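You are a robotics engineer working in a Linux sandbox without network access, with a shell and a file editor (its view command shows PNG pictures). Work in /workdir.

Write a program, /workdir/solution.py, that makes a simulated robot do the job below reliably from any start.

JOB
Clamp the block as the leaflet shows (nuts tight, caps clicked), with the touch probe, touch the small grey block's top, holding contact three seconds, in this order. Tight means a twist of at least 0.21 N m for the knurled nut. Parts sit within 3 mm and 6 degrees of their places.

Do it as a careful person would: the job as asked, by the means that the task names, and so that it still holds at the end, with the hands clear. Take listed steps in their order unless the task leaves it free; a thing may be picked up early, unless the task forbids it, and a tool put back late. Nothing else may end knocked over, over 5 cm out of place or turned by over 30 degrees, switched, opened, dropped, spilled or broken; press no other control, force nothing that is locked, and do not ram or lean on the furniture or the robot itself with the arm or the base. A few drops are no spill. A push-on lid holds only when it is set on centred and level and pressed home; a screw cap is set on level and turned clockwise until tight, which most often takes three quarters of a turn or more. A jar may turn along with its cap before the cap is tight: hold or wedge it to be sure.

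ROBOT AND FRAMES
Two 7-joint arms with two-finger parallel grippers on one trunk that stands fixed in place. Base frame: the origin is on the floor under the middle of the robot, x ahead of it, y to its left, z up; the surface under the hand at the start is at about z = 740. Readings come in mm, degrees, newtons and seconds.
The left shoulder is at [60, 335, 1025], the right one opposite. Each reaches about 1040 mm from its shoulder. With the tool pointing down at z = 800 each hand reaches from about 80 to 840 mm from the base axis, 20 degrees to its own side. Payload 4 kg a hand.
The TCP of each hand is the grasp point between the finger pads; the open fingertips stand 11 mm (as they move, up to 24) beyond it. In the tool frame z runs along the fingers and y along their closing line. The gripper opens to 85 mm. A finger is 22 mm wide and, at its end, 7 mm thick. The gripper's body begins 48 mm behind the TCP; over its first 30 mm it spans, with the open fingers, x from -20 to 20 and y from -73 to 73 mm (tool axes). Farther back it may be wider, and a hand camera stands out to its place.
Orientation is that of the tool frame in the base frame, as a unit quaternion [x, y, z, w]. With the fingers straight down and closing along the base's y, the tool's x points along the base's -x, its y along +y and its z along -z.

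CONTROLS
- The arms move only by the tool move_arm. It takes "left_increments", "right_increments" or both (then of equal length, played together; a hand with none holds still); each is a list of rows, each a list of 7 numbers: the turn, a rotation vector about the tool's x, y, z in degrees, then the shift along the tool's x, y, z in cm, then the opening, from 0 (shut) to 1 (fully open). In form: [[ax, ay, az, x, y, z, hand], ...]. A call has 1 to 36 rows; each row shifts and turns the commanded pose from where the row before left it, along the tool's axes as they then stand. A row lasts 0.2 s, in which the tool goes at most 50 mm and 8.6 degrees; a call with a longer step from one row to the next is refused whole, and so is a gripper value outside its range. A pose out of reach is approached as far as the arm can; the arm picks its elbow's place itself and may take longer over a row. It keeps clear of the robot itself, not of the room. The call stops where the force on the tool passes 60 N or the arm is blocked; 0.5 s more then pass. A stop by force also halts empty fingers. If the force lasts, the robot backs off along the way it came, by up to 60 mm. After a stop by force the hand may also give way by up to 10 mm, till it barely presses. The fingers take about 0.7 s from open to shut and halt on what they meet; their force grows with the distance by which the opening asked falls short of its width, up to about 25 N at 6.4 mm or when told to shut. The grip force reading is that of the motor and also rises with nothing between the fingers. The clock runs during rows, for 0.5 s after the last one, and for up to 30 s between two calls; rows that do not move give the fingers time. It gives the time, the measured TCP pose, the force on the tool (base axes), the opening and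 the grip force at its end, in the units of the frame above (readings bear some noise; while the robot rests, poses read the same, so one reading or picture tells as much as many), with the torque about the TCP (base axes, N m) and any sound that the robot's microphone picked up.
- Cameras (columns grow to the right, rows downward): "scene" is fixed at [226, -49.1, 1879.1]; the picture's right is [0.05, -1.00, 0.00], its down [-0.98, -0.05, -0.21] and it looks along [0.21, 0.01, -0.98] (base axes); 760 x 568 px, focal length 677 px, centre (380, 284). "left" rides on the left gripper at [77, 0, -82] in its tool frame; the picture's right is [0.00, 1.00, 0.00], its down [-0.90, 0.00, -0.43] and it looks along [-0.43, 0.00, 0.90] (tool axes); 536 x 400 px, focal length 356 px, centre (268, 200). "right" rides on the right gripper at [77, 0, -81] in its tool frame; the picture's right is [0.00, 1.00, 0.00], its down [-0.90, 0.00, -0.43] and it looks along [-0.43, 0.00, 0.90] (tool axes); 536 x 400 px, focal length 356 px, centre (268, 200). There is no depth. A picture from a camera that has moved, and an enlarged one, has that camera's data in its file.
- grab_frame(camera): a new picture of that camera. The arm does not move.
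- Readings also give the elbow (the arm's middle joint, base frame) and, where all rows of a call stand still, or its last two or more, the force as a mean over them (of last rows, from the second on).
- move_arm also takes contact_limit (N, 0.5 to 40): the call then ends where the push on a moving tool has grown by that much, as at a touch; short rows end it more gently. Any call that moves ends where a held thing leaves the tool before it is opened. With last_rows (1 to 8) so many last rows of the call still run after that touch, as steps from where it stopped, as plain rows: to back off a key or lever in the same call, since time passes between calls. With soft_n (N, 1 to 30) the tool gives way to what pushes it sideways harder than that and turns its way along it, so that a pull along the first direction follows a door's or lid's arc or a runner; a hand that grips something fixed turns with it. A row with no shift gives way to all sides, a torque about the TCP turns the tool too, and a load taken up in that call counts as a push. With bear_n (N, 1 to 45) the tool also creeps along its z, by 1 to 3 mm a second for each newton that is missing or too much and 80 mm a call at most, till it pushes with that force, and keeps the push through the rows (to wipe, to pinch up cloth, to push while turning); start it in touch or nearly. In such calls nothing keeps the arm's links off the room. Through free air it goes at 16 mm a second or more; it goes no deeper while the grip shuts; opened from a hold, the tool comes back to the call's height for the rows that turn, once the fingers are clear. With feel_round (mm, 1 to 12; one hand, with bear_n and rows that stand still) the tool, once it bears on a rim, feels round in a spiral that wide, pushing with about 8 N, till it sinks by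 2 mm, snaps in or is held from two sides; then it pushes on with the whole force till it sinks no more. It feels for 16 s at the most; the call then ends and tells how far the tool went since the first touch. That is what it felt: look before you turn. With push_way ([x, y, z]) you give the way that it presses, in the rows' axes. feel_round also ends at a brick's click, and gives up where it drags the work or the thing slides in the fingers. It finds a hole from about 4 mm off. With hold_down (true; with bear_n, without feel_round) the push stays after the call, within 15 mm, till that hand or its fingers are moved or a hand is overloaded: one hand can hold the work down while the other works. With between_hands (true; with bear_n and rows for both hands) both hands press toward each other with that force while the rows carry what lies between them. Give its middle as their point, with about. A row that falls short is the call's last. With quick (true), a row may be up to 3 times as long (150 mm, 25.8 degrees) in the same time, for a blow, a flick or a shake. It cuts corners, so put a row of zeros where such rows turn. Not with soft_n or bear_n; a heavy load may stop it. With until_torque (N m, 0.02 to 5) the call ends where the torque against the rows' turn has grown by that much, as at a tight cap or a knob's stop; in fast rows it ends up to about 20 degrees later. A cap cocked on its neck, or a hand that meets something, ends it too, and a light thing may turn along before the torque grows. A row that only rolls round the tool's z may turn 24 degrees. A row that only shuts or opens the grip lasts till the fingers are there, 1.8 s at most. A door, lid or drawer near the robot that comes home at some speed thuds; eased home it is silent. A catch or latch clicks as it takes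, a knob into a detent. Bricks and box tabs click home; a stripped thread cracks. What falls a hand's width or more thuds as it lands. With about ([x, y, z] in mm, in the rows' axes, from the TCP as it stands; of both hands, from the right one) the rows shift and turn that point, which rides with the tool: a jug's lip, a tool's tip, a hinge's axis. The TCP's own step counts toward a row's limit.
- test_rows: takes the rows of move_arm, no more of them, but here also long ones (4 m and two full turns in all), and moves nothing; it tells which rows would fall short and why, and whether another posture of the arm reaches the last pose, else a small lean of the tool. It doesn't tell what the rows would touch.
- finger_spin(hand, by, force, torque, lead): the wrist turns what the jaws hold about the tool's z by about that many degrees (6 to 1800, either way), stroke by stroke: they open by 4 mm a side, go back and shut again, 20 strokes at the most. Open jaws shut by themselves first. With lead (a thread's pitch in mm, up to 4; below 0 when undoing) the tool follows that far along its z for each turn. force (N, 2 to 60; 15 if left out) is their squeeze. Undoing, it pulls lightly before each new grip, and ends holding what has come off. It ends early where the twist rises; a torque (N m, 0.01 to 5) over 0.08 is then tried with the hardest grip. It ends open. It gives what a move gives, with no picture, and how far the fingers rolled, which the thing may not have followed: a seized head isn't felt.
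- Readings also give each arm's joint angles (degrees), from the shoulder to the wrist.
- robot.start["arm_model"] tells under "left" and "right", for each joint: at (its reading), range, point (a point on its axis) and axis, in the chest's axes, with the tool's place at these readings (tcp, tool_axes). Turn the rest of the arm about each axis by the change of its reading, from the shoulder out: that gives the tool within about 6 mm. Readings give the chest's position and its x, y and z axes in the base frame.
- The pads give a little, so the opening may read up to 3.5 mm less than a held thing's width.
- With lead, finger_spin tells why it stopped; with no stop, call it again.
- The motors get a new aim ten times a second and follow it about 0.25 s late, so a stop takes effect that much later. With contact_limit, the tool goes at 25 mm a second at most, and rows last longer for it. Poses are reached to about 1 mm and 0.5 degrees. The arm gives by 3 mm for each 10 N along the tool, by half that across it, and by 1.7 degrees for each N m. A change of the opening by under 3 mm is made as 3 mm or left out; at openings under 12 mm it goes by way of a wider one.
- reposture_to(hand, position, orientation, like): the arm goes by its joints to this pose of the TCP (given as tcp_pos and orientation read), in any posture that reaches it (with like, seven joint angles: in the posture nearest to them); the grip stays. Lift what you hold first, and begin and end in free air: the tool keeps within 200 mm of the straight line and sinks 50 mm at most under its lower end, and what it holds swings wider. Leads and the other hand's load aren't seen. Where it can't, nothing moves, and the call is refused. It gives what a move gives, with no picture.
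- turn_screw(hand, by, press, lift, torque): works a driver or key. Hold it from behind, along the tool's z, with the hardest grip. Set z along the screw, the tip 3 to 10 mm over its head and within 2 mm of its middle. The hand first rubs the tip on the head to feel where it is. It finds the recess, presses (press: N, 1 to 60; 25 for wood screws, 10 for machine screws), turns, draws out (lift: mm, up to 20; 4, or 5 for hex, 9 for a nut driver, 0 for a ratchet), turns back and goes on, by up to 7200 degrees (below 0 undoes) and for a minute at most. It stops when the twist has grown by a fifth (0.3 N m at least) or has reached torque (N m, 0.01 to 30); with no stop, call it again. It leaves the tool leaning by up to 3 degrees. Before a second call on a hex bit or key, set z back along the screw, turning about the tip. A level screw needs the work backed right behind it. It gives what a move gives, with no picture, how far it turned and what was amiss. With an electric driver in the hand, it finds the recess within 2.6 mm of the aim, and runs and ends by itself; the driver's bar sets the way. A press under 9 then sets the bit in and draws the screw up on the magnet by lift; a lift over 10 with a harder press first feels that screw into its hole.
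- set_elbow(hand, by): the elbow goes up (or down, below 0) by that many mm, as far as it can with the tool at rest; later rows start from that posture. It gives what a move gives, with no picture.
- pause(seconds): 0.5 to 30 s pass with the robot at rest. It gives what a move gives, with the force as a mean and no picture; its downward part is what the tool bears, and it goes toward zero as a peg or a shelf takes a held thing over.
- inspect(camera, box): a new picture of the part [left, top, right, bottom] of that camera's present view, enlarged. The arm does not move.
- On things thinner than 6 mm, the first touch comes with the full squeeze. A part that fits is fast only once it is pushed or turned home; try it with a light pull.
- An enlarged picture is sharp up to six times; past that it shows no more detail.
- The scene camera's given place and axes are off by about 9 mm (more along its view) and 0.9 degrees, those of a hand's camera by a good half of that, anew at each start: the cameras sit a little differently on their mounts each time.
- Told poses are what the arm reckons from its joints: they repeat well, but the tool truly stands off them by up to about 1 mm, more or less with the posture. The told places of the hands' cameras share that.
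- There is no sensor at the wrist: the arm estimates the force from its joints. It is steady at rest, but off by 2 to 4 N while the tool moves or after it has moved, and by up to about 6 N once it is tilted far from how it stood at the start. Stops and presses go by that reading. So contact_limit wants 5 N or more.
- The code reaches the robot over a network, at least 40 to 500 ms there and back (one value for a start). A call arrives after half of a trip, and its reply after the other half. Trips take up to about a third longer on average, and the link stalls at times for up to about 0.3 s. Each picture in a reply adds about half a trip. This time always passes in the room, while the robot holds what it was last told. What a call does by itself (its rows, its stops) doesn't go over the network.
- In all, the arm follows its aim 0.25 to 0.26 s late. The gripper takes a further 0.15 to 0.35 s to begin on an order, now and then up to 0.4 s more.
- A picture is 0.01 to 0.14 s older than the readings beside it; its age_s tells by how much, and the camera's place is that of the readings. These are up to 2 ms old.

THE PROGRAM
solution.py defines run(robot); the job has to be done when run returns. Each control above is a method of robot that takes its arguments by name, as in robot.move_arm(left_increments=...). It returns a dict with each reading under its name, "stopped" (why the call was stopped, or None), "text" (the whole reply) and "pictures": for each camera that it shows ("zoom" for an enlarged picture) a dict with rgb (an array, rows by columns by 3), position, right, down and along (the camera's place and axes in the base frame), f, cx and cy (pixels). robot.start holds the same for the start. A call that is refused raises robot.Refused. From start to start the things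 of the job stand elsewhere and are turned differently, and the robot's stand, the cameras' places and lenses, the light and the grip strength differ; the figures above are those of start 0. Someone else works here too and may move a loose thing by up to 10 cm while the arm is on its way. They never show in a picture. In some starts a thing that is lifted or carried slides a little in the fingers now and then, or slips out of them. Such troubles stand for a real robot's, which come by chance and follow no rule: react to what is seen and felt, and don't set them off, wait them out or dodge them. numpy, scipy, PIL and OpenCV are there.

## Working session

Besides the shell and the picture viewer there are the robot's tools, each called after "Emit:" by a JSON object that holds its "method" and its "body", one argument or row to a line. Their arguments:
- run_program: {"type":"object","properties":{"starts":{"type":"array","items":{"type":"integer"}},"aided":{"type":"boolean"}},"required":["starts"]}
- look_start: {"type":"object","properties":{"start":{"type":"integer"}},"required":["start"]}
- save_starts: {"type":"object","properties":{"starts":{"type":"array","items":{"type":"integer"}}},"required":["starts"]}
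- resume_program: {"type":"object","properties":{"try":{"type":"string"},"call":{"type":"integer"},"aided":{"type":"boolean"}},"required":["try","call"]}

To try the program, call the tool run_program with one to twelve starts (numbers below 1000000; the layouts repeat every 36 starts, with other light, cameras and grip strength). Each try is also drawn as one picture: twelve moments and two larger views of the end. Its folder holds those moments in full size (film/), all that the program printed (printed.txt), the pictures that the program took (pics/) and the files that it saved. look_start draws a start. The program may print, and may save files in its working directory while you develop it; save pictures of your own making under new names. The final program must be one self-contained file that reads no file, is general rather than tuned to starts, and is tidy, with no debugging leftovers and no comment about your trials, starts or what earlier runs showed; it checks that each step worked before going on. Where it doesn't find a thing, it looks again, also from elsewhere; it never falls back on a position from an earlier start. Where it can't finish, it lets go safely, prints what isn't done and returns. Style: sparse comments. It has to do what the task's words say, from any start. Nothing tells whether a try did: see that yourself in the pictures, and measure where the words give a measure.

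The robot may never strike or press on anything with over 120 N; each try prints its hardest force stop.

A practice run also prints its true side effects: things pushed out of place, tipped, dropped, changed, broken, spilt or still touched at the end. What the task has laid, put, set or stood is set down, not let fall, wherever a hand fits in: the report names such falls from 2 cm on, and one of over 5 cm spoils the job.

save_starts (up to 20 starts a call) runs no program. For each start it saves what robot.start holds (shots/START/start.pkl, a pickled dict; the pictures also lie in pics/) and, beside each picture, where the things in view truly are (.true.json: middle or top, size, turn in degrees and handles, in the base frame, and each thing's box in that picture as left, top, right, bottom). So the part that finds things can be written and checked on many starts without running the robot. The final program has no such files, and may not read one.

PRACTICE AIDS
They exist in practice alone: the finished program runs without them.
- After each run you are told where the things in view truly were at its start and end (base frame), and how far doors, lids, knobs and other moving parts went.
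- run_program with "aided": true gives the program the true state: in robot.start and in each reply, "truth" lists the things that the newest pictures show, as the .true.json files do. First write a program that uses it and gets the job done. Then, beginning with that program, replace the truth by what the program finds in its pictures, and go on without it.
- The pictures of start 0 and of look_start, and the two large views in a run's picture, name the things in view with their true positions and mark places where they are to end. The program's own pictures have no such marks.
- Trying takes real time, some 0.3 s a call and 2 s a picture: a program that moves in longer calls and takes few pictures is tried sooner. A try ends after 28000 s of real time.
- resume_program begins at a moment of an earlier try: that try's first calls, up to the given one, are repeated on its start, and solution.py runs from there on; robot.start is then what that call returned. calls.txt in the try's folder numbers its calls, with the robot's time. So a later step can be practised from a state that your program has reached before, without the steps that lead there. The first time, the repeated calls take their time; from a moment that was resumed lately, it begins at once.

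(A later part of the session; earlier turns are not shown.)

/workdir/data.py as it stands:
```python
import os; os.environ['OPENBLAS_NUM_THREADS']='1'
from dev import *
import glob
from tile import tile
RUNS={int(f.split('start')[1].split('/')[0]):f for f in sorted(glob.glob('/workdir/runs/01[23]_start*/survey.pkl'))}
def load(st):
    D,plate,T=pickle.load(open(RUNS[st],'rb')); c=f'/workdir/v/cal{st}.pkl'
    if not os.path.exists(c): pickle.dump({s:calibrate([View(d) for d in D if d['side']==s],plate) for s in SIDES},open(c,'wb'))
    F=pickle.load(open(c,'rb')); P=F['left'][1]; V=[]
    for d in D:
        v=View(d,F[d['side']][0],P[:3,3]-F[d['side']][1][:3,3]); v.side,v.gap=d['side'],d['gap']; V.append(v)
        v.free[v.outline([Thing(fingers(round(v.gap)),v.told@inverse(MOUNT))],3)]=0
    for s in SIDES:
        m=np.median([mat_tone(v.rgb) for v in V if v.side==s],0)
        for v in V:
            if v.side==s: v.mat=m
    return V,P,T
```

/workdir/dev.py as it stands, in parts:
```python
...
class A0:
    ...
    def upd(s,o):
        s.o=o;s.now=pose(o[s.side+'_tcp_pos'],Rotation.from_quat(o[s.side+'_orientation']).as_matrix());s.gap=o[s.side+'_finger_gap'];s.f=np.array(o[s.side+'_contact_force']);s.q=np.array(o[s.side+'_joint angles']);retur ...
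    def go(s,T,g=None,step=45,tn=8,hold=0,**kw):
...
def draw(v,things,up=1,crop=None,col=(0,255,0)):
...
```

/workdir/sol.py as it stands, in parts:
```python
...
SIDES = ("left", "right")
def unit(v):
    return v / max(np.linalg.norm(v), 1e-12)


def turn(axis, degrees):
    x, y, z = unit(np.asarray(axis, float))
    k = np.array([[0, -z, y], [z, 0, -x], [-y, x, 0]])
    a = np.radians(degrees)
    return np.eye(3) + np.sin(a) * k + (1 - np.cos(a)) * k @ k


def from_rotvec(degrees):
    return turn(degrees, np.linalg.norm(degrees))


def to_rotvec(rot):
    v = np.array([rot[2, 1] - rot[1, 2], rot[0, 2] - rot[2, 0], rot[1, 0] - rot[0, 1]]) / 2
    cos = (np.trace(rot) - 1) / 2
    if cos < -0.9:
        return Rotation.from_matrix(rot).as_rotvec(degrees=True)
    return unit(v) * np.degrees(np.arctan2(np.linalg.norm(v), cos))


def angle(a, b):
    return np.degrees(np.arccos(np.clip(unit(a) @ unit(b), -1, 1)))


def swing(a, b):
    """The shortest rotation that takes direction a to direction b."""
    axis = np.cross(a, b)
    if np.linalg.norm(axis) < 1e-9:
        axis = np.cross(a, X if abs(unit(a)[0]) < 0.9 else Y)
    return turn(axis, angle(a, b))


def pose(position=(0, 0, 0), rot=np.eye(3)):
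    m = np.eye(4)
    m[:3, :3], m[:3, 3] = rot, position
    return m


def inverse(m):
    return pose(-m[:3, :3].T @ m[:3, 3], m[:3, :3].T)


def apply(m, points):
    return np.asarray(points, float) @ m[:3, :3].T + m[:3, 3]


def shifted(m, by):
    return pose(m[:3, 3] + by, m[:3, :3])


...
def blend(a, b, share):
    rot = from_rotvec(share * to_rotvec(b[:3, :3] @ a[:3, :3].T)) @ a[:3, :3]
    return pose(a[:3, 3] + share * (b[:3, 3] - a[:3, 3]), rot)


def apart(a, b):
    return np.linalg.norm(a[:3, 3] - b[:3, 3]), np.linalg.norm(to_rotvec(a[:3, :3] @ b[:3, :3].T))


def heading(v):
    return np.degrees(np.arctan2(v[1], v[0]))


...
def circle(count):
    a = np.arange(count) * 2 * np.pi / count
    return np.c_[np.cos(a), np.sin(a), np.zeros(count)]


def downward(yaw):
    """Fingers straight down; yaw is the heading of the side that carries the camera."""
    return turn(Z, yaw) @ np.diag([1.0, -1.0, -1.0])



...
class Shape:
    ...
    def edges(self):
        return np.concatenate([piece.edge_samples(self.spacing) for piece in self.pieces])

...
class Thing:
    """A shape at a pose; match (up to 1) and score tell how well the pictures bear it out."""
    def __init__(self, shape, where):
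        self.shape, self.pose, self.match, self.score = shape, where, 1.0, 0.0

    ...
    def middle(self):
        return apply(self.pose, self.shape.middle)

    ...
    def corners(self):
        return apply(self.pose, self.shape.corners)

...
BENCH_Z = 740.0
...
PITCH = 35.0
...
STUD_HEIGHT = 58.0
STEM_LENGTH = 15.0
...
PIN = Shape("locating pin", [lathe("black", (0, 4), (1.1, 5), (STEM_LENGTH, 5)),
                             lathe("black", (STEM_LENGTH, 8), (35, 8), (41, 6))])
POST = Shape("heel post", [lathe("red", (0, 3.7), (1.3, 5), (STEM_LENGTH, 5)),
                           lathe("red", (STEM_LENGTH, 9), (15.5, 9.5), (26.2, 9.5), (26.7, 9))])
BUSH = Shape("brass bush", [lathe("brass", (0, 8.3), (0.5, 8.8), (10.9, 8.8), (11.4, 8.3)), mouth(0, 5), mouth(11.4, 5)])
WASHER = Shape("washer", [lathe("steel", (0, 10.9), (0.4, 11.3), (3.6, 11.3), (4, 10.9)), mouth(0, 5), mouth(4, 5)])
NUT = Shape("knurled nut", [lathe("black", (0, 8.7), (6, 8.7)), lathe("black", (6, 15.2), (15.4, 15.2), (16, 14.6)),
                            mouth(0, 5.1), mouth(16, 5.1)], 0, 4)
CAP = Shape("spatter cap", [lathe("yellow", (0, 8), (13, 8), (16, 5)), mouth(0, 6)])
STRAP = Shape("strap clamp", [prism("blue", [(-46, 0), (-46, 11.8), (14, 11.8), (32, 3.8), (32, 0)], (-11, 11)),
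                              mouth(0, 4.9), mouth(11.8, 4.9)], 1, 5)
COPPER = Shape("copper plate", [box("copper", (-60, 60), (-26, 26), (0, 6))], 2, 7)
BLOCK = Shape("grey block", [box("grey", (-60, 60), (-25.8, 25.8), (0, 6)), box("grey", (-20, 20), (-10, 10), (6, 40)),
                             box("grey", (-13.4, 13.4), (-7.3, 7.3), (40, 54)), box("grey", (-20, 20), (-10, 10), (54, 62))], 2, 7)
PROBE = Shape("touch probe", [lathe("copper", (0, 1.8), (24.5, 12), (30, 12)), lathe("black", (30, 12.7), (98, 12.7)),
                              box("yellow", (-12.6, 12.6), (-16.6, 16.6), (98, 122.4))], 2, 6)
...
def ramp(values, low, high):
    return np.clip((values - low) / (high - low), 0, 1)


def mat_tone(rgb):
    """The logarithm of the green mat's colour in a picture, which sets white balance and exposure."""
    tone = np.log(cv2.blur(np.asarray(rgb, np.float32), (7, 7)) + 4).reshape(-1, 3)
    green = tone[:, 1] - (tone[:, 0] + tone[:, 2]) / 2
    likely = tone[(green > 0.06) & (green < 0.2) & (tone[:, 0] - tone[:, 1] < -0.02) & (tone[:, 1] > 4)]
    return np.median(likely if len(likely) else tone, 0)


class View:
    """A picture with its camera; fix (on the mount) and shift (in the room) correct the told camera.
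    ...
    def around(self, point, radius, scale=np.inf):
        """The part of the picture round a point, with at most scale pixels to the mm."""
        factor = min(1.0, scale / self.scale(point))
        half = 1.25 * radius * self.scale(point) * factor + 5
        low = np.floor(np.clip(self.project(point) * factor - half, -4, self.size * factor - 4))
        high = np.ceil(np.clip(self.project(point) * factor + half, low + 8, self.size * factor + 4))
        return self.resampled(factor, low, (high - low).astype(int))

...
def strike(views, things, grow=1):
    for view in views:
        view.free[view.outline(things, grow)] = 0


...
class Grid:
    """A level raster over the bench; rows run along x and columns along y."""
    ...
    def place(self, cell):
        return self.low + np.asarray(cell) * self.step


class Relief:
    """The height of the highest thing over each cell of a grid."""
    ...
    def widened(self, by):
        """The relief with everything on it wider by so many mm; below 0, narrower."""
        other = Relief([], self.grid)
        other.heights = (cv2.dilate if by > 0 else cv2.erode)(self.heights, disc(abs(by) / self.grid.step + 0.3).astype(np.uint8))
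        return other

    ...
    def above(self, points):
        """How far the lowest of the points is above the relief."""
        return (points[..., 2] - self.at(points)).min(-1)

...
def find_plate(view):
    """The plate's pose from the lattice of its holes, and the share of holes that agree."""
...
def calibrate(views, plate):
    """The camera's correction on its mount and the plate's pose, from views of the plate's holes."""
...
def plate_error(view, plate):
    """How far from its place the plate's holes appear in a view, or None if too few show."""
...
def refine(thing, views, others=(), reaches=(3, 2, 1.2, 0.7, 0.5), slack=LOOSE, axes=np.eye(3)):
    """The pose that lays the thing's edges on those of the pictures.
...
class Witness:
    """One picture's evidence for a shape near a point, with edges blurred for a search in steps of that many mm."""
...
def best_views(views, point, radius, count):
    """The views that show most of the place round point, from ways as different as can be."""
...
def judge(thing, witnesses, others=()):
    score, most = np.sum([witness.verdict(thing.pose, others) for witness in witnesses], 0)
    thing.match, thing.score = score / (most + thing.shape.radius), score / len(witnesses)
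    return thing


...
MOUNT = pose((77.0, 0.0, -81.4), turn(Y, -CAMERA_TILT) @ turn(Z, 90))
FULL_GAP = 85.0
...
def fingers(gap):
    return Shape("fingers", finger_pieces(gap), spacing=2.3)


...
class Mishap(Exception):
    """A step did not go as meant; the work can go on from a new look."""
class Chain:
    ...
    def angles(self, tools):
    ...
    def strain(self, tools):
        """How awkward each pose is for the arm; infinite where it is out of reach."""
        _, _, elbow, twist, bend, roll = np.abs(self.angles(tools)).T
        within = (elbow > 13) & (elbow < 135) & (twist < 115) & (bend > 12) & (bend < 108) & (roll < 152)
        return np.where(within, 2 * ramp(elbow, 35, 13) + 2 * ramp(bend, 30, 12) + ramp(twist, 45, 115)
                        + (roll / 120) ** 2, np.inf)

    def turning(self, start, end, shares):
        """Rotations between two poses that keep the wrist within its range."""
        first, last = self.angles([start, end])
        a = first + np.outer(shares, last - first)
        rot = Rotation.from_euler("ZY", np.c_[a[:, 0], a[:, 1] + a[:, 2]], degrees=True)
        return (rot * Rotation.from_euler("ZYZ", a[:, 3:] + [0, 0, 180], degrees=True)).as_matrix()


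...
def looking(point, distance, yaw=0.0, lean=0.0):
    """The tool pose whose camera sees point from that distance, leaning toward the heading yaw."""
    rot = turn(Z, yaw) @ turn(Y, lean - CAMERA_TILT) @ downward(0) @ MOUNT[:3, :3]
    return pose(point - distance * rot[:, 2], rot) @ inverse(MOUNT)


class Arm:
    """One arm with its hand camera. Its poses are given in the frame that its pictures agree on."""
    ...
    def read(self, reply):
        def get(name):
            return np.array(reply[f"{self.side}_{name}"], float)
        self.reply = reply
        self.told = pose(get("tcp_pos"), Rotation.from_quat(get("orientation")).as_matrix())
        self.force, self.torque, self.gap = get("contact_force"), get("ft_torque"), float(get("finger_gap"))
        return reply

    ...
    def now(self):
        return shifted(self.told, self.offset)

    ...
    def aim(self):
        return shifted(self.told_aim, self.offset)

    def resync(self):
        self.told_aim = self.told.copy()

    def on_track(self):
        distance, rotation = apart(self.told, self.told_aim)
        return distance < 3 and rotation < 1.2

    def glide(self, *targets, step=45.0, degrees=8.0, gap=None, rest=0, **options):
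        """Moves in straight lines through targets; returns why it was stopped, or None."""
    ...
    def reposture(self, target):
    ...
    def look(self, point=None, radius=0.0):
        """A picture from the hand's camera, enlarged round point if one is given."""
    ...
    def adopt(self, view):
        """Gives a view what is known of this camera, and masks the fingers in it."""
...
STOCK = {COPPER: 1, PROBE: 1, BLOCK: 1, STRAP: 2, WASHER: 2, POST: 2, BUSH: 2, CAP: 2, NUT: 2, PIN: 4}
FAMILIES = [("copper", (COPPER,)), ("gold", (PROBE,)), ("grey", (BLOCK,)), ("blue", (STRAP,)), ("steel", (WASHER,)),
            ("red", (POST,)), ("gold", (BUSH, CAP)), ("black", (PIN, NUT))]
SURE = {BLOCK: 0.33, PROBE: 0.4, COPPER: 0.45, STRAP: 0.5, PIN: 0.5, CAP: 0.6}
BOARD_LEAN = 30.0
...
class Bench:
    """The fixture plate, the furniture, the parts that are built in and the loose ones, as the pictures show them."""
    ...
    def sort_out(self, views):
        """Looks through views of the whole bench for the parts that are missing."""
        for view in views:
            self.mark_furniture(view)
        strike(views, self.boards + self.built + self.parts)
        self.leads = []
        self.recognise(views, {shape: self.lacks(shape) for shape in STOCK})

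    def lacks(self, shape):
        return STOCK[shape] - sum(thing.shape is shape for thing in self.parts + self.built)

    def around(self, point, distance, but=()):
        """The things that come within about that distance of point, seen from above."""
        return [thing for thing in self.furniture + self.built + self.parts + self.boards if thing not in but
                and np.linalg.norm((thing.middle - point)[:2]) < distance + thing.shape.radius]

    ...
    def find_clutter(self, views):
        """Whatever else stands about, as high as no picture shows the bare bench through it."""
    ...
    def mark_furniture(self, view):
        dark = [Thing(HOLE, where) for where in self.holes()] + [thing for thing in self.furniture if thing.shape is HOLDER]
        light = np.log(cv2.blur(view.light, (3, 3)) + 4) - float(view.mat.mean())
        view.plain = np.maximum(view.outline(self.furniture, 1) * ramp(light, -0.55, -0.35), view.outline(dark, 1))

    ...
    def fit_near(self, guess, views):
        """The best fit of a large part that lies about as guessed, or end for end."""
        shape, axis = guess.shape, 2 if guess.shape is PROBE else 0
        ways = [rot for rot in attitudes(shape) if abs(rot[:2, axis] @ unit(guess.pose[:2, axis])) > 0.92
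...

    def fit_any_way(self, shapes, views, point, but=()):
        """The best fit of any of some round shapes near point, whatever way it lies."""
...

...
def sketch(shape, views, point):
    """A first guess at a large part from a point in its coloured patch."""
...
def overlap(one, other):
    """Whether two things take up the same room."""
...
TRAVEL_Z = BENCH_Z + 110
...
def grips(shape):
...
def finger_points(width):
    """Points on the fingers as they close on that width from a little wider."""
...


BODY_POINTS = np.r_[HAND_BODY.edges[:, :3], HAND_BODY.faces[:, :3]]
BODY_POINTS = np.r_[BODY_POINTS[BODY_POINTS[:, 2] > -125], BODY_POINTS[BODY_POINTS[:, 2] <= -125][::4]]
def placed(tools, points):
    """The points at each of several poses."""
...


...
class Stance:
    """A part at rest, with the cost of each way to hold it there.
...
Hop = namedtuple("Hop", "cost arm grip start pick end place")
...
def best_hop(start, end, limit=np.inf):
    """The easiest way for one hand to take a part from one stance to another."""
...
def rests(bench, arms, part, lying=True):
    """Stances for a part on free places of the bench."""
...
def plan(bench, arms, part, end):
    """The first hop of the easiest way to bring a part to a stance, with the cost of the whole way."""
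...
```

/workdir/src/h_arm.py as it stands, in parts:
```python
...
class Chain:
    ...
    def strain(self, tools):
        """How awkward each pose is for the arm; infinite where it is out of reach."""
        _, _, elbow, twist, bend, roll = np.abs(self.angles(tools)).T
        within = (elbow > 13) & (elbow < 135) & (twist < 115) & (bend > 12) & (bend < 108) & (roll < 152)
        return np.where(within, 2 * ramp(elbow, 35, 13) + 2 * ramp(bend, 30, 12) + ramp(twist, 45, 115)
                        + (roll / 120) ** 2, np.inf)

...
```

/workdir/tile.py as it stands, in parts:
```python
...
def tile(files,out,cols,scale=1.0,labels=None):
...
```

View /workdir/v/a.png

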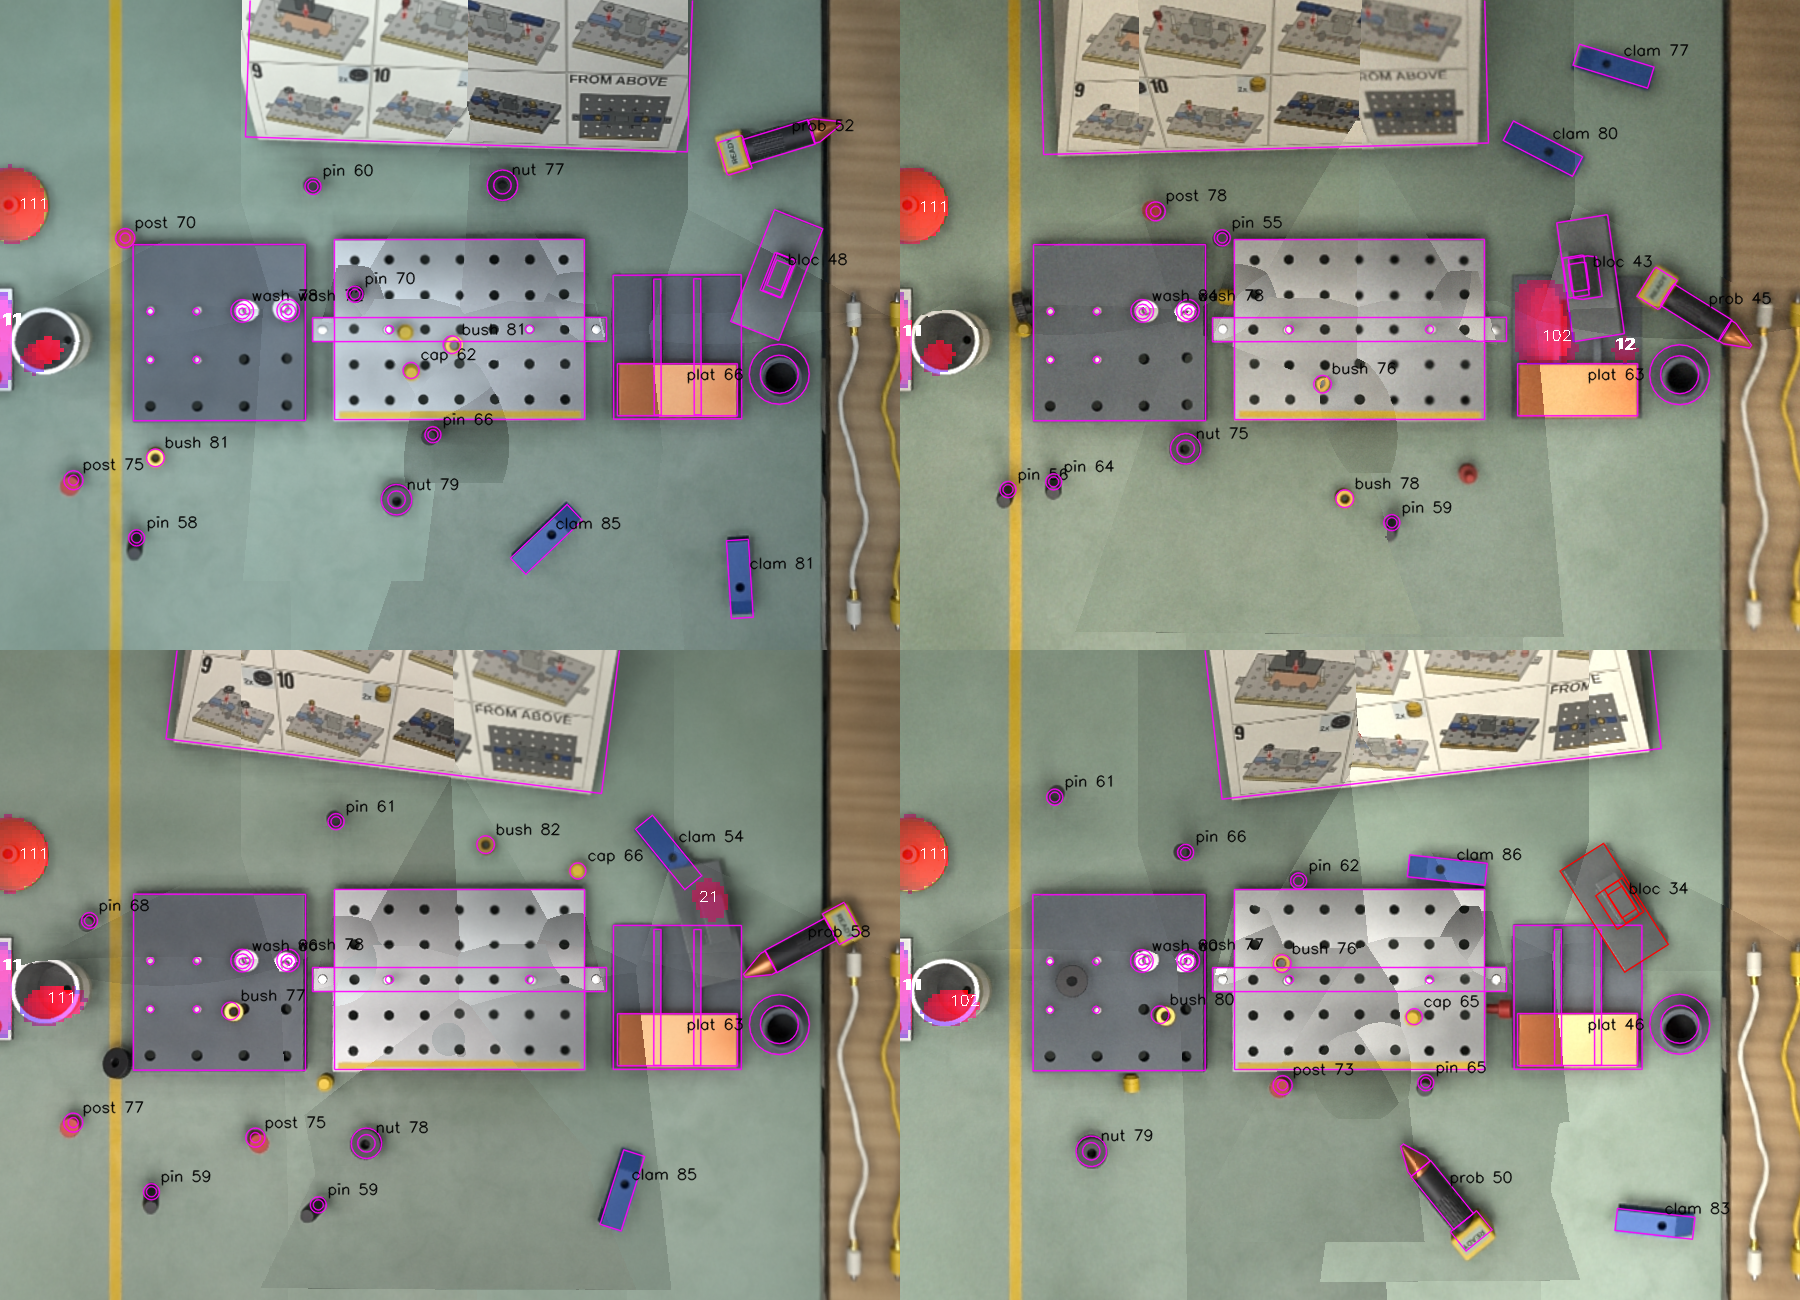

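```bash
cd /workdir; cat > src/k_scout.py <<'E'


# ---------------------------------------------------------------- moving about and looking

STATIONS = [(-70, 70, 400, 0, 5), (-190, 60, 450, 0, 25.5), (0, 0, 280, -75, 25.5), (0, 0, 280, 75, 25.5),
            (0, 0, 280, 0, -12), (70, 40, 400, 0, 0), (180, 110, 410, 0, -10), (180, 330, 410, 0, -10),
            (50, 300, 400, 0, 0), (-70, 300, 400, 0, 10), (-200, 300, 440, 0, 25.5)]
SIGHT_LINES = [turn(Z, yaw) @ turn(Y, lean) @ Z for lean, count in ((36, 12), (18, 6)) for yaw in range(0, 360, 360 // count)]
CLOSE_MATCH = 0.42


def hand_points(arm):
    points = np.r_[fingers(round(arm.opening)).edges[::4, :3], BODY_POINTS]
    return points if arm.load is None else np.r_[points, apply(arm.load.pose, arm.load.shape.edges[:, :3])]


class Scout:
    """Both arms, one at work at a time, and what their cameras find."""

    def __init__(self, robot):
        self.arms = [Arm(robot, side) for side in SIDES]
        self.busy, self.bench = None, None

    def sky(self):
        """The lowest height for a hand on its way."""
        centre = np.array([550.0, 0, 0])
        sky = self.bench.relief(centre, 800, 8.0).widened(12) if self.bench else Relief([], Grid((0, 0), (1, 1), 1.0))
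        sky.heights = np.maximum(sky.heights + 8, TRAVEL_Z)
        return sky

    def airway(self, arm, target):
        """Poses from over the hand to over target that keep above everything."""
        start, sky, points = arm.aim, self.sky(), hand_points(arm)
        sweep = np.abs(np.diff(arm.chain.angles([start, target]), axis=0)).max()
        shares = np.linspace(0, 1, 2 + int(max(apart(start, target)[0] / 42, sweep / 7.5)))
        tools = np.array([pose(blend(start, target, share)[:3, 3], rot)
                          for share, rot in zip(shares, arm.chain.turning(start, target, shares))])
        ways = []
        for pull in (0, 100, 200):
            way = tools.copy()
            way[:, 0, 3] -= pull * np.sin(np.pi * shares)
            heights = way[:, 2, 3] - np.minimum(sky.above(placed(way, points)), 0)
            way[:, 2, 3] = heights
            way[1:-1, 2, 3] = ndimage.maximum_filter1d(heights, 3)[1:-1]
            ways.append((pull / 2 + way[:, 2, 3].max() + 100 * np.sum(arm.chain.angles(way)[:, 2] < 8), way))
        return min(ways, key=lambda entry: entry[0])[1]

    def rise(self, arm):
        """Straight up to where the hand is free."""
        lack = -self.sky().above(apply(arm.aim, hand_points(arm)))
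        if lack > 3:
            self.go(arm, shifted(arm.aim, lack * Z), step=25)

    def go(self, arm, *targets, **options):
        stopped = arm.glide(*targets, **options)
        if stopped:
            raise Mishap(f"the {arm.side} arm was stopped: {stopped}")

    def travel(self, arm, target, gap=None):
        """To target if that is in free air, else to over it."""
        if self.busy not in (None, arm):
            self.park(self.busy)
        self.busy = arm
        self.rise(arm)
        way = self.airway(arm, target)
        self.go(arm, *way[1:], step=49, degrees=8.5, gap=gap, rest=1)
        if not arm.on_track():
            note("off track", arm.side, apart(arm.told, arm.told_aim), arm.reply["text"])  #dev
            arm.resync()
            if arm.glide(way[-1], rest=1) or not arm.on_track():
                arm.resync()
                arm.glide(shifted(arm.aim, 50 * Z))
                arm.reposture(shifted(way[-1], 50 * Z))
                self.go(arm, way[-1], rest=1)

    def parking(self, arm):
        return looking(np.array([400, 480 * arm.sign, BENCH_Z]), 420, 0, 20)

    def park(self, arm):
        self.travel(arm, self.parking(arm))
        self.busy = None

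    def tour(self, arm, centre):
        """Views of this arm's half of the bench."""
        views = []
        for x, y, distance, yaw, lean in STATIONS:
            tools = [looking(centre + (x - back, arm.sign * (y + back), 0), distance, arm.sign * yaw, lean) for back in (0, 20, 40, 60, 80)]
            for tool in [tool for tool, strain in zip(tools, arm.chain.strain(tools)) if strain < np.inf][:1]:
                self.travel(arm, tool, FULL_GAP)
                views.append(arm.look())
        return views

    def seek_plate(self, arm):
        for x, y in ((520, 80), (520, -60), (520, 220), (620, 80), (420, 80)):
            tool = looking(np.array([x, y, BENCH_Z]), 420)
            if arm.chain.strain(tool) < np.inf:
                self.travel(arm, tool)
                plate, share = find_plate(arm.look())
                if share > 0.72:
                    return plate
        raise Mishap("the fixture plate was not found")

    def survey(self):
        """Finds the plate, corrects both cameras by its holes and takes in the bench."""
        for arm in self.arms:
            arm.reposture(self.parking(arm))
        plate, views = self.seek_plate(self.arms[0]), []
        for arm in self.arms:
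            own = self.tour(arm, plate[:3, 3])
            fit = calibrate(own, plate)
            if fit is None:
                raise Mishap(f"the {arm.side} camera does not make out the plate's holes")
            plate = plate if views else fit[1]
            arm.fix, arm.shift = fit[0], plate[:3, 3] - fit[1][:3, 3]
            arm.mat = np.median([mat_tone(view.rgb) for view in own], 0)
            views += [arm.adopt(view) for view in own]
        note("plate", plate[:3, 3], heading(plate[:3, 0]), arm.shift)  #dev
        self.bench = Bench(plate, views)
        note("survey", self.bench.parts, self.bench.furniture[3:4] + self.bench.furniture[12:])  #dev
        self.follow_leads()
        self.bench.find_clutter(views)

    def search(self):
        """Looks over the whole bench again, for things that were moved or lost."""
        bench, views = self.bench, []
        for arm in sorted(self.arms, key=lambda arm: arm is not self.busy):
            views += self.tour(arm, bench.plate[:3, 3])
        for part in list(bench.parts):
            witnesses = [Witness(view, part.shape, part.middle, 2) for view in best_views(views, part.middle, part.shape.radius, 4)]
            if witnesses and judge(part, witnesses, bench.around(part.middle, 60, [part])).match < 0.2:
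                note("gone", part)  #dev
                bench.parts.remove(part)
        bench.sort_out(views)
        self.follow_leads()

    def follow_leads(self):
        bench = self.bench
        for _, family in FAMILIES:
            tries = 3 + sum(bench.lacks(shape) for shape in family)
            for point in [lead[2] for lead in bench.leads if lead[1] == family]:
                if tries and sum(bench.lacks(shape) for shape in family) > 0 and all(part.distance(point) > 4 for part in bench.parts):
                    tries -= 1
                    self.examine(family, point)

    def vantages(self, point):
        """Tool poses that look at point from several sides, each with its arm, line of sight and worth."""
        relief, sky, found = self.bench.relief(point, 130, 3.0), self.sky(), []
        spots = point + np.r_[9 * circle(6), [[0, 0, 0]]]
        for line in SIGHT_LINES:
            clear = np.mean(relief.above(spots[:, None] + np.arange(14, 130, 3)[:, None] * line) > 0)
            for arm, yaw, distance in itertools.product(self.arms, (-60, -30, 0, 30, 60), (270, 330)):
                camera = downward(heading(point - arm.chain.shoulder) + yaw) @ MOUNT[:3, :3]
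                off = to_rotvec(swing(camera[:, 2], -line))
                rot = from_rotvec(off - unit(off) * min(np.linalg.norm(off), 17)) @ camera
                found.append((arm, pose(point + distance * line, rot) @ inverse(MOUNT), line, 12 * clear - distance / 100 - line[2] * 10))
        tools = np.array([entry[1] for entry in found])
        free = sky.above(placed(tools, np.r_[BODY_POINTS, fingers(FULL_GAP).corners])) >= 0
        strains = {arm: arm.chain.strain(tools) for arm in self.arms}
        return [(arm, tool, line, worth - strains[arm][k] / 2) for k, (arm, tool, line, worth) in enumerate(found)
                if free[k] and strains[arm][k] < np.inf]

    def close_views(self, point, radius, count=3):
        choices, views = self.vantages(point), []

        def worth(choice):
            arm, tool, line, merit = choice
            distance, rotation = apart(arm.aim, tool)
            unlike = min([angle(line, view.eye - point) for view in views] + [50])
            return merit + unlike / 4 - max(distance / 225, rotation / 40) - 3 * (arm is not self.busy)
        for _ in range(count if choices else 0):
            arm, tool = max(choices, key=worth)[:2]
            self.travel(arm, tool, FULL_GAP)
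            views.append(arm.look(point, radius))
        return views

    def examine(self, family, point, known=None):
        """Looks closely at what lies near point and enters it among the parts; None if it is none of the family."""
        bench, large = self.bench, family[0].turns > 0
        if known in bench.parts:
            bench.parts.remove(known)
        views = self.close_views(point, family[0].radius * (1.25 if known else 1.7) if large else 36)
        if not views:
            return None
        for view in views:
            bench.mark_furniture(view)
        if large:
            thing = bench.fit_near(known or sketch(family[0], views, point), views)
        else:
            thing = bench.fit_any_way(family, views, point)
        note("examine", point, thing, [round(angle(view.eye - point, Z)) for view in views], show=(views, [thing], point, 80 if large else 32))  #dev
        if thing.match < CLOSE_MATCH - 0.1 * large or any(overlap(thing, other) for other in bench.built):
            return None
        rivals = [part for part in bench.parts if overlap(thing, part)]
        if any(rival.examined and rival.match > thing.match for rival in rivals):
            return None
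        bench.parts = [part for part in bench.parts if part not in rivals] + [thing]
        thing.examined = True
        return thing
E
cat > src/l_job.py <<'E'


# ---------------------------------------------------------------- the job

class Seat(Thing):
    """Where a part goes; it has lead mm to travel after it meets the hole, the stud or the pins."""

    def __init__(self, shape, plate, place, lead, yaw=0):
        super().__init__(shape, plate @ pose(place, turn(Z, yaw)))
        self.lead = lead


def steps(plate):
    """The leaflet's steps, each with its seats."""
    def on_studs(shape, z):
        return [Seat(shape, plate, (0, 2 * PITCH * way, z), STUD_HEIGHT - z, -90 * way) for way in (1, -1)]
    base = COPPER.height + 6
    washer = base + STRAP.height
    return [[Seat(PIN, plate, (x, y, -STEM_LENGTH), STEM_LENGTH) for x in (PITCH, -PITCH) for y in (PITCH, -PITCH)],
            on_studs(BUSH, 0),
            [Seat(COPPER, plate, (0, 0, 0), PIN.height - STEM_LENGTH, 90)],
            [Seat(BLOCK, plate, (0, 0, COPPER.height), PIN.height - STEM_LENGTH - COPPER.height, 90)],
            [Seat(POST, plate, (0, 3 * PITCH * way, -STEM_LENGTH), STEM_LENGTH) for way in (1, -1)],
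            on_studs(STRAP, base), on_studs(WASHER, washer), on_studs(NUT, washer + WASHER.height),
            on_studs(CAP, washer + WASHER.height + NUT.height)]


class Fitter(Scout):
    """Takes parts up and puts them in place."""

    def sight(self, arm, part):
        """The part as the hand's camera sees it from above, or None if it is not there."""
        view = arm.look(part.middle, part.shape.radius + 12)
        self.bench.mark_furniture(view)
        others = self.bench.around(part.middle, 60, [part])
        seen = refine(part, [view], others, slack=(5, 5, 0.03, 0, 0, 5 if part.shape.turns or part.tilt > 10 else 0))
        judge(seen, [Witness(view, part.shape, seen.middle, 2)], others)
        note("sight", seen, seen.middle - part.middle, show=([view], [seen], part.middle, part.shape.radius + 10))  #dev
        return seen if seen.match > 0.25 and apart(seen.pose, part.pose)[0] < 4 else None

    def pick(self, hop):
        arm, part = hop.arm, hop.start
        self.travel(arm, hop.pick.tool, hop.pick.opening)
        seen = self.sight(arm, part)
        if seen is None:
            self.examine(FAMILY[part.shape], part.middle, part)
            raise Mishap(f"the {part.shape.name} is not as it was")
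        tool = seen.pose @ inverse(part.pose) @ hop.pick.tool
        over = max(seen.corners[:, 2].max() - apply(tool, finger_points(hop.grip.width))[:, 2].min(), 0)
        self.go(arm, shifted(tool, (over + 8) * Z), step=30, rest=1)
        stopped = arm.glide(tool, step=4, contact_limit=9)
        note("down", stopped, arm.now[:3, 3] - tool[:3, 3], arm.force)  #dev
        if stopped and arm.now[2, 3] > tool[2, 3] + 1.5:
            self.rise(arm)
            self.examine(FAMILY[part.shape], part.middle, part)
            raise Mishap(f"the fingers met something beside the {part.shape.name}")
        arm.glide(gap=0)
        note("shut", arm.gap, hop.grip.width, arm.now[:3, 3] - tool[:3, 3], arm.force)  #dev
        if not -4.5 < arm.gap - hop.grip.width < 2:
            arm.glide(gap=hop.pick.opening)
            self.rise(arm)
            self.examine(FAMILY[part.shape], part.middle, part)
            raise Mishap(f"the fingers did not close on the {part.shape.name}")
        self.bench.parts.remove(part)
        hold = inverse(hop.grip.tool)
        error = apply(inverse(arm.now), tool[:3, 3])
        arm.load = Thing(part.shape, shifted(hold, error * (1, 0, 1)))
        self.go(arm, shifted(arm.aim, 20 * Z), step=6)

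    def check_load(self, arm):
        """Measures how the part sits between the pads."""
        held = Thing(arm.load.shape, arm.now @ arm.load.pose)
        view = arm.look(held.middle, held.shape.radius + 8)
        seen = refine(held, [view], slack=(1.5, 0.5, 1.0, 0.3, 1.0, 0.3), axes=arm.now[:3, :3])
        judge(seen, [Witness(view, held.shape, seen.middle, 2)])
        load = Thing(held.shape, inverse(arm.now) @ seen.pose)
        note("load", round(seen.match, 2), load.middle - arm.load.middle, to_rotvec(load.pose[:3, :3] @ arm.load.pose[:3, :3].T), arm.gap, show=([view], [seen], held.middle, held.shape.radius + 8))  #dev
        return load

    def align(self, hop):
        """Brings the part over its seat; gives the tool pose that would seat it."""
        arm, seat = hop.arm, hop.end
        goal = hop.place.tool @ inverse(hop.grip.tool)
        self.travel(arm, hop.place.tool)
        self.go(arm, shifted(hop.place.tool, (seat.lead + 15) * Z), step=30, rest=1)
        load = self.check_load(arm)
        view = arm.look()
        strike([view], self.bench.around(seat.middle, 200, self.bench.furniture[:1]) + [Thing(load.shape, arm.now @ load.pose)])
        error = plate_error(view, self.bench.plate)
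        note("plate error", error, arm.now[:3, 3] - arm.aim[:3, 3], arm.reply[arm.side + "_joint angles"], show=([view], [seat], None, 0))  #dev
        arm.load = load
        return shifted(goal, 0 if error is None else error) @ inverse(load.pose)

    def feed(self, arm, tool, lead, rise):
        """Lowers the load past the mouth of its seat; tells how far above tool it got."""
        self.go(arm, shifted(tool, (lead + 4) * Z), step=8, rest=1)
        note("over", arm.now[:3, 3] - arm.aim[:3, 3], arm.force)  #dev
        stopped = arm.glide(shifted(tool, (lead - 4) * Z), step=1.4, contact_limit=7)
        note("mouth", stopped, arm.now[:3, 3] - tool[:3, 3], arm.force)  #dev
        if not stopped:
            stopped = arm.glide(shifted(tool, (rise + 2) * Z), step=3, contact_limit=9)
            note("way", stopped, arm.now[:3, 3] - tool[:3, 3], arm.force)  #dev
        if not stopped:
            stopped = arm.glide(shifted(tool, (rise or -1.5) * Z), step=1, contact_limit=7)
            note("home", stopped, arm.now[:3, 3] - tool[:3, 3], arm.force)  #dev
        note(arm.reply["text"])  #dev
        return arm.now[2, 3] - tool[2, 3]

    def let_go(self, arm, opening):
        arm.glide(gap=opening)
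        arm.load = None
        self.go(arm, shifted(arm.aim, 15 * Z), step=6)
        self.rise(arm)

    def set_down(self, hop):
        arm = hop.arm
        self.travel(arm, hop.place.tool)
        tool = shifted(hop.place.tool, hop.place.rise * Z)
        self.go(arm, shifted(tool, 10 * Z), step=25, rest=1)
        stopped = arm.glide(shifted(tool, -0.8 * Z * (hop.place.rise == 0)), step=1.5, contact_limit=6)
        note("set down", stopped, arm.now[:3, 3] - tool[:3, 3], arm.force)  #dev
        self.let_go(arm, hop.place.opening)
        self.bench.parts.append(hop.end)
        return hop.end

    def confirm(self, arm, seat):
        view = arm.look(seat.middle, seat.shape.radius + 12)
        others = self.bench.around(seat.middle, 60)
        seen = refine(seat, [view], others, slack=(1, 1, 10, 0, 0, 0))
        judge(seen, [Witness(view, seat.shape, seen.middle, 2)], others)
        note("confirm", seen, seen.middle - seat.middle, show=([view], [seen], seat.middle, seat.shape.radius + 10))  #dev

    def fit(self, seat):
        for _ in range(5):
            end = Stance(seat, self.bench, self.arms, drop=7.0 * (seat.shape in (PIN, POST, BUSH)) + 1, plumb=seat.shape in (BUSH, WASHER, NUT, CAP))
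            hop = min((plan(self.bench, self.arms, part, end) for part in self.bench.parts if part.shape is seat.shape), key=lambda hop: hop.cost)
            note("hop", hop)  #dev
            self.pick(hop)
            if hop.end is not seat:
                self.set_down(hop)
                continue
            tool = self.align(hop)
            self.feed(hop.arm, tool, seat.lead, hop.place.rise)
            self.let_go(hop.arm, hop.place.opening)
            self.confirm(hop.arm, seat)
            self.bench.built.append(seat)
            return

    def put_aside(self, part):
        start = Stance(part, self.bench, self.arms, [part])
        hop = min((best_hop(start, rest) for rest in rests(self.bench, self.arms, part, False)), key=lambda hop: hop.cost)
        note("aside", hop)  #dev
        self.pick(hop)
        return self.set_down(hop)
E
python3 - <<'E'
s=open('/workdir/src/b_shapes.py').read()
s=s.replace("self.shape, self.pose, self.match, self.score = shape, where, 1.0, 0.0","self.shape, self.pose, self.match, self.score, self.examined = shape, where, 1.0, 0.0, False")
open('/workdir/src/b_shapes.py','w').write(s)
s=open('/workdir/src/i_bench.py').read()
s=s.replace("SURE = {BLOCK: 0.33,","FAMILY = {shape: family for _, family in FAMILIES for shape in family}\nSURE = {BLOCK: 1.0,")
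open('/workdir/src/i_bench.py','w').write(s)
E
cat > build.py <<'E'
import glob,sys,re
src=''.join(open(f).read() for f in sorted(glob.glob('/workdir/src/*.py')))
open('/workdir/sol.py','w').write(src)
final=''.join(l for l in src.splitlines(True) if not l.rstrip().endswith('#dev'))
open('/workdir/final.py','w').write(final)
E
cat > rig.py <<'E'
"""dev harness: logging, pictures, checkpoints"""
import os; os.environ['OPENBLAS_NUM_THREADS']='1'
import sys,time,pickle,io,traceback
import sol
from sol import *
from dev import draw
from tile import tile
cv2.setNumThreads(1)
np.set_printoptions(precision=2,suppress=True,linewidth=200)
SH={v.name:v for v in vars(sol).values() if isinstance(v,Shape)}
Thing.__repr__=lambda t:'<%s %s t%d h%d m%.2f>'%(t.shape.name.split()[-1],np.round(t.middle,1).tolist(),t.tilt,heading(t.pose[:3,0] if t.shape.turns and t.shape is not PROBE else t.pose[:3,2]),t.match)
def hoprepr(h):
    if h.arm is None: return 'NO_HOP'
    f=lambda o:'(c%.1f yaw%d tilt%d open%.0f rise%.1f)'%(o.cost,heading(o.tool[:3,0]),angle(o.tool[:3,2],-Z),o.opening,o.rise)
    return '%.1f %s grip %d c%.1f %s %s -> %s %s'%(h.cost,h.arm.side,h.grip.tilt,h.grip.cost,h.start,f(h.pick),h.end,f(h.place))
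Hop.__repr__=hoprepr
class Spy:
    def __init__(s,robot,n=0): s._r=robot; s.start=robot.start; s.Refused=robot.Refused; s.n=n; s.t=0; s.truth={}
    def __getattr__(s,name):
        def call(**kw):
            s.n+=1; o=getattr(s._r,name)(**kw); s.t=o.get('time',s.t)
            if 'truth' in o: s.truth=o['truth']['things'] if isinstance(o['truth'],dict) else o['truth']
            for l in o['text'].splitlines():
                if 'sound' in l.lower() or 'heard' in l.lower(): note('   >>',l)
            return o
        return call
R=None; T0=time.time(); NP=[0]
def pack(v):
    w=View.__new__(View); w.__dict__.update({k:x for k,x in v.__dict__.items() if k not in('light','contrast','tones')})
    w.free=w.free.astype(np.uint8); w.plain=w.plain.astype(np.float16); return w
def unpack(v):
    v.free=v.free.astype(np.float32); v.plain=v.plain.astype(np.float32); return v
def note(*a,show=None):
    tag=''
    if show:
        views,things,pt,r=show; NP[0]+=1; tag='[n%03d]'%NP[0]; os.makedirs('n',exist_ok=True)
        tile([draw(v,things,crop=None if pt is None else (pt,r,300)) for v in views],'n/%03d.jpg'%NP[0],4)
        dump(([pack(v) for v in views],things,pt,a[0]),'n/%03d.pkl'%NP[0])
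    print('%d %.0f/%.0f/%.0f'%(R.n,R.t,time.time()-T0,time.process_time()) if R else '',*a,tag,flush=True)
sol.note=note
class P(pickle.Pickler):
    def persistent_id(s,o):
        if isinstance(o,Shape) and SH.get(o.name) is o: return o.name
        if isinstance(o,Spy): return 'robot'
class U(pickle.Unpickler):
    def persistent_load(s,k): return R if k=='robot' else SH[k]
def dump(o,f):
    with open(f,'wb') as h: P(h).dump(o)
def load(f): return U(open(f,'rb')).load()
def begin(robot,n=0):
    global R
    R=Spy(robot,n); sys.stdout=open('log.txt','w'); return R
def checkpoint(job,extra=None):
    dump((job,extra),'c%d.pkl'%R.n); note('== checkpoint',R.n)
def restore(robot,run,n):
    begin(robot,n); return load('/workdir/runs/%s/c%d.pkl'%(run,n))
E
cat > solution.py <<'E'
import sys; sys.path.insert(0,'/workdir')
from rig import *
def run(robot):
    robot=begin(robot)
    try:
        job=Fitter(robot); job.survey(); checkpoint(job)
        b=job.bench
        for part in list(b.parts):
            p=apply(inverse(b.plate),part.middle)
            if abs(p[0])<95 and abs(p[1])<130 and part.shape not in (PIN,): job.put_aside(part)
        checkpoint(job)
        for step in steps(b.plate)[:7]:
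            for seat in step: job.fit(seat)
            checkpoint(job)
    except Exception: print(traceback.format_exc())
E
python3 build.py; cat > t18.py <<'E'
from rig import *
import data
st=int(sys.argv[1])
V,P_,T=data.load(st); B=Bench(P_,V); B.find_clutter(V)
class Rb: start=pickle.load(open(f'shots/{st}/start.pkl','rb'))
job=Fitter(Rb); job.bench=B
for a in job.arms: a.told=a.told_aim=job.parking(a)
t=time.time(); job.sky(); print('sky',time.time()-t)
t=time.time(); print(len(job.vantages(B.parts[3].middle)),time.time()-t)
t=time.time(); print(len(job.airway(job.arms[0],pose((600,0,780),downward(90)))),time.time()-t)
print([len(grips(s)) for s in STOCK],len(BODY_POINTS),len(finger_points(16)))
B.parts=[p for p in B.parts if not(abs(p.middle[0]-P_[0,3])<95 and abs(p.middle[1]-P_[1,3])<130)]
for step in steps(P_):
    for seat in step:
        t=time.time()
        end = Stance(seat, B, job.arms, drop=7.0 * (seat.shape in (PIN, POST, BUSH)) + 1, plumb=seat.shape in (BUSH, WASHER, NUT, CAP))
        hs=[plan(B,job.arms,p,end) for p in B.parts if p.shape is seat.shape]
        if hs:
            h=min(hs,key=lambda h:h.cost); print('%.1fs'%(time.time()-t),h)
            if h.arm: B.parts.remove(h.start)
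        B.built.append(seat)
E
python3 t18.py 0
```

```text
sky 0.015754222869873047
177 0.3710329532623291
21 0.08220434188842773
[7, 140, 10, 40, 480, 464, 466, 466, 466, 456] 1833 612
0.5s 10.0 left grip 0 c0.0 <pin [687.7, 126.2, 760.5] t0 h-135 m0.61> (c0.0 yaw-15 tilt0 open27 rise0.0) -> <pin [579.5, 14.7, 764.0] t0 h0 m1.00> (c0.0 yaw-30 tilt0 open27 rise0.0)
0.4s 10.3 right grip 0 c0.2 <pin [439.3, 6.2, 760.5] t0 h3 m0.67> (c0.0 yaw45 tilt0 open27 rise0.0) -> <pin [579.6, -55.3, 764.0] t0 h0 m1.00> (c0.0 yaw29 tilt0 open27 rise0.0)
0.3s 10.6 right grip 0 c0.0 <pin [336.2, 302.6, 760.5] t0 h6 m0.58> (c0.6 yaw59 tilt0 open27 rise0.0) -> <pin [509.5, 14.6, 764.0] t0 h0 m1.00> (c0.0 yaw45 tilt0 open27 rise0.0)
0.5s 13.6 left grip 0 c0.6 <bush [416.2, 283.7, 745.8] t0 h-130 m0.82> (c0.9 yaw-14 tilt0 open29 rise0.0) -> <bush [544.5, 49.7, 764.2] t0 h0 m1.00> (c2.0 yaw-30 tilt0 open25 rise0.0)
0.2s 12.4 right grip 0 c0.0 <plate [484.3, -238.2, 754.9] t0 h89 m0.66> (c1.3 yaw89 tilt0 open63 rise0.0) -> <plate [544.6, -20.3, 761.5] t0 h90 m1.00> (c1.1 yaw90 tilt0 open63 rise0.0)
1.0s 11.3 left grip 0 c0.8 <post [636.0, 313.9, 753.4] t0 h-100 m0.70> (c0.5 yaw45 tilt0 open30 rise0.0) -> <post [544.5, 84.7, 756.9] t0 h0 m1.00> (c0.1 yaw-59 tilt0 open30 rise0.0)
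0.6s 11.7 left grip 0 c0.7 <post [393.8, 365.7, 753.4] t0 h-42 m0.76> (c0.9 yaw0 tilt0 open30 rise0.0) -> <post [544.7, -125.3, 756.9] t0 h0 m1.00> (c0.1 yaw-75 tilt0 open30 rise0.0)
0.2s 10.3 left grip 0 c0.0 <clamp [334.8, -107.3, 746.0] t0 h-46 m0.86> (c0.0 yaw-46 tilt0 open33 rise0.0) -> <clamp [544.5, 56.7, 776.4] t0 h-89 m1.00> (c0.2 yaw-89 tilt0 open33 rise0.0)
0.1s 10.5 left grip 0 c0.0 <clamp [295.1, -300.7, 746.0] t0 h-176 m0.81> (c0.4 yaw3 tilt0 open33 rise0.0) -> <clamp [544.7, -97.3, 776.4] t0 h90 m1.00> (c0.2 yaw-89 tilt0 open33 rise0.0)
0.9s 14.5 left grip 0 c2.9 <washer [563.1, 196.9, 767.1] t0 h-89 m0.78> (c0.8 yaw-14 tilt0 open34 rise0.0) -> <washer [544.5, 49.7, 784.3] t0 h0 m1.00> (c0.8 yaw-45 tilt0 open34 rise0.0)
0.6s 14.5 left grip 0 c2.9 <washer [563.5, 150.9, 767.1] t0 h-101 m0.73> (c0.8 yaw-14 tilt0 open34 rise0.0) -> <washer [544.7, -90.3, 784.3] t0 h0 m1.00> (c0.8 yaw-45 tilt0 open34 rise0.0)
0.3s 10.0 left grip 0 c0.0 <nut [374.4, 42.7, 748.1] t0 h-156 m0.79> (c0.0 yaw-45 tilt0 open42 rise0.0) -> <nut [544.5, 49.7, 794.3] t0 h0 m1.00> (c0.0 yaw-30 tilt0 open42 rise0.0)
0.2s 10.0 right grip 0 c0.0 <nut [688.9, -63.3, 748.1] t0 h-50 m0.77> (c0.0 yaw29 tilt0 open42 rise0.0) -> <nut [544.7, -90.3, 794.3] t0 h0 m1.00> (c0.0 yaw29 tilt0 open42 rise0.0)
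```

```bash
cd /workdir; python3 - <<'E'
s=open('/workdir/src/h_arm.py').read()
s=s.replace('''        within = (elbow > 13) & (elbow < 135) & (twist < 115) & (bend > 12) & (bend < 108) & (roll < 152)
        return np.where(within, 2 * ramp(elbow, 35, 13) + 2 * ramp(bend, 30, 12) + ramp(twist, 45, 115)
                        + (roll / 120) ** 2, np.inf)''','''        across = -np.sign(self.shoulder[1]) * np.reshape(tools, (-1, 4, 4))[:, 1, 3]
        within = (elbow > 13) & (elbow < 135) & (twist < 115) & (bend > 12) & (bend < 108) & (roll < 152) & (across < 240)
        return np.where(within, 2 * ramp(elbow, 35, 13) + 2 * ramp(bend, 30, 12) + ramp(twist, 45, 115)
                        + (roll / 120) ** 2 + 3 * ramp(across, 80, 240), np.inf)''')
open('/workdir/src/h_arm.py','w').write(s)
s=open('/workdir/src/k_scout.py').read()
s=s.replace("plate = plate if views else fit[1]","plate = plate if views else shifted(fit[1], (plate[2, 3] - fit[1][2, 3]) * Z)")
open('/workdir/src/k_scout.py','w').write(s)
E
python3 build.py
```

```text
(no output)
```

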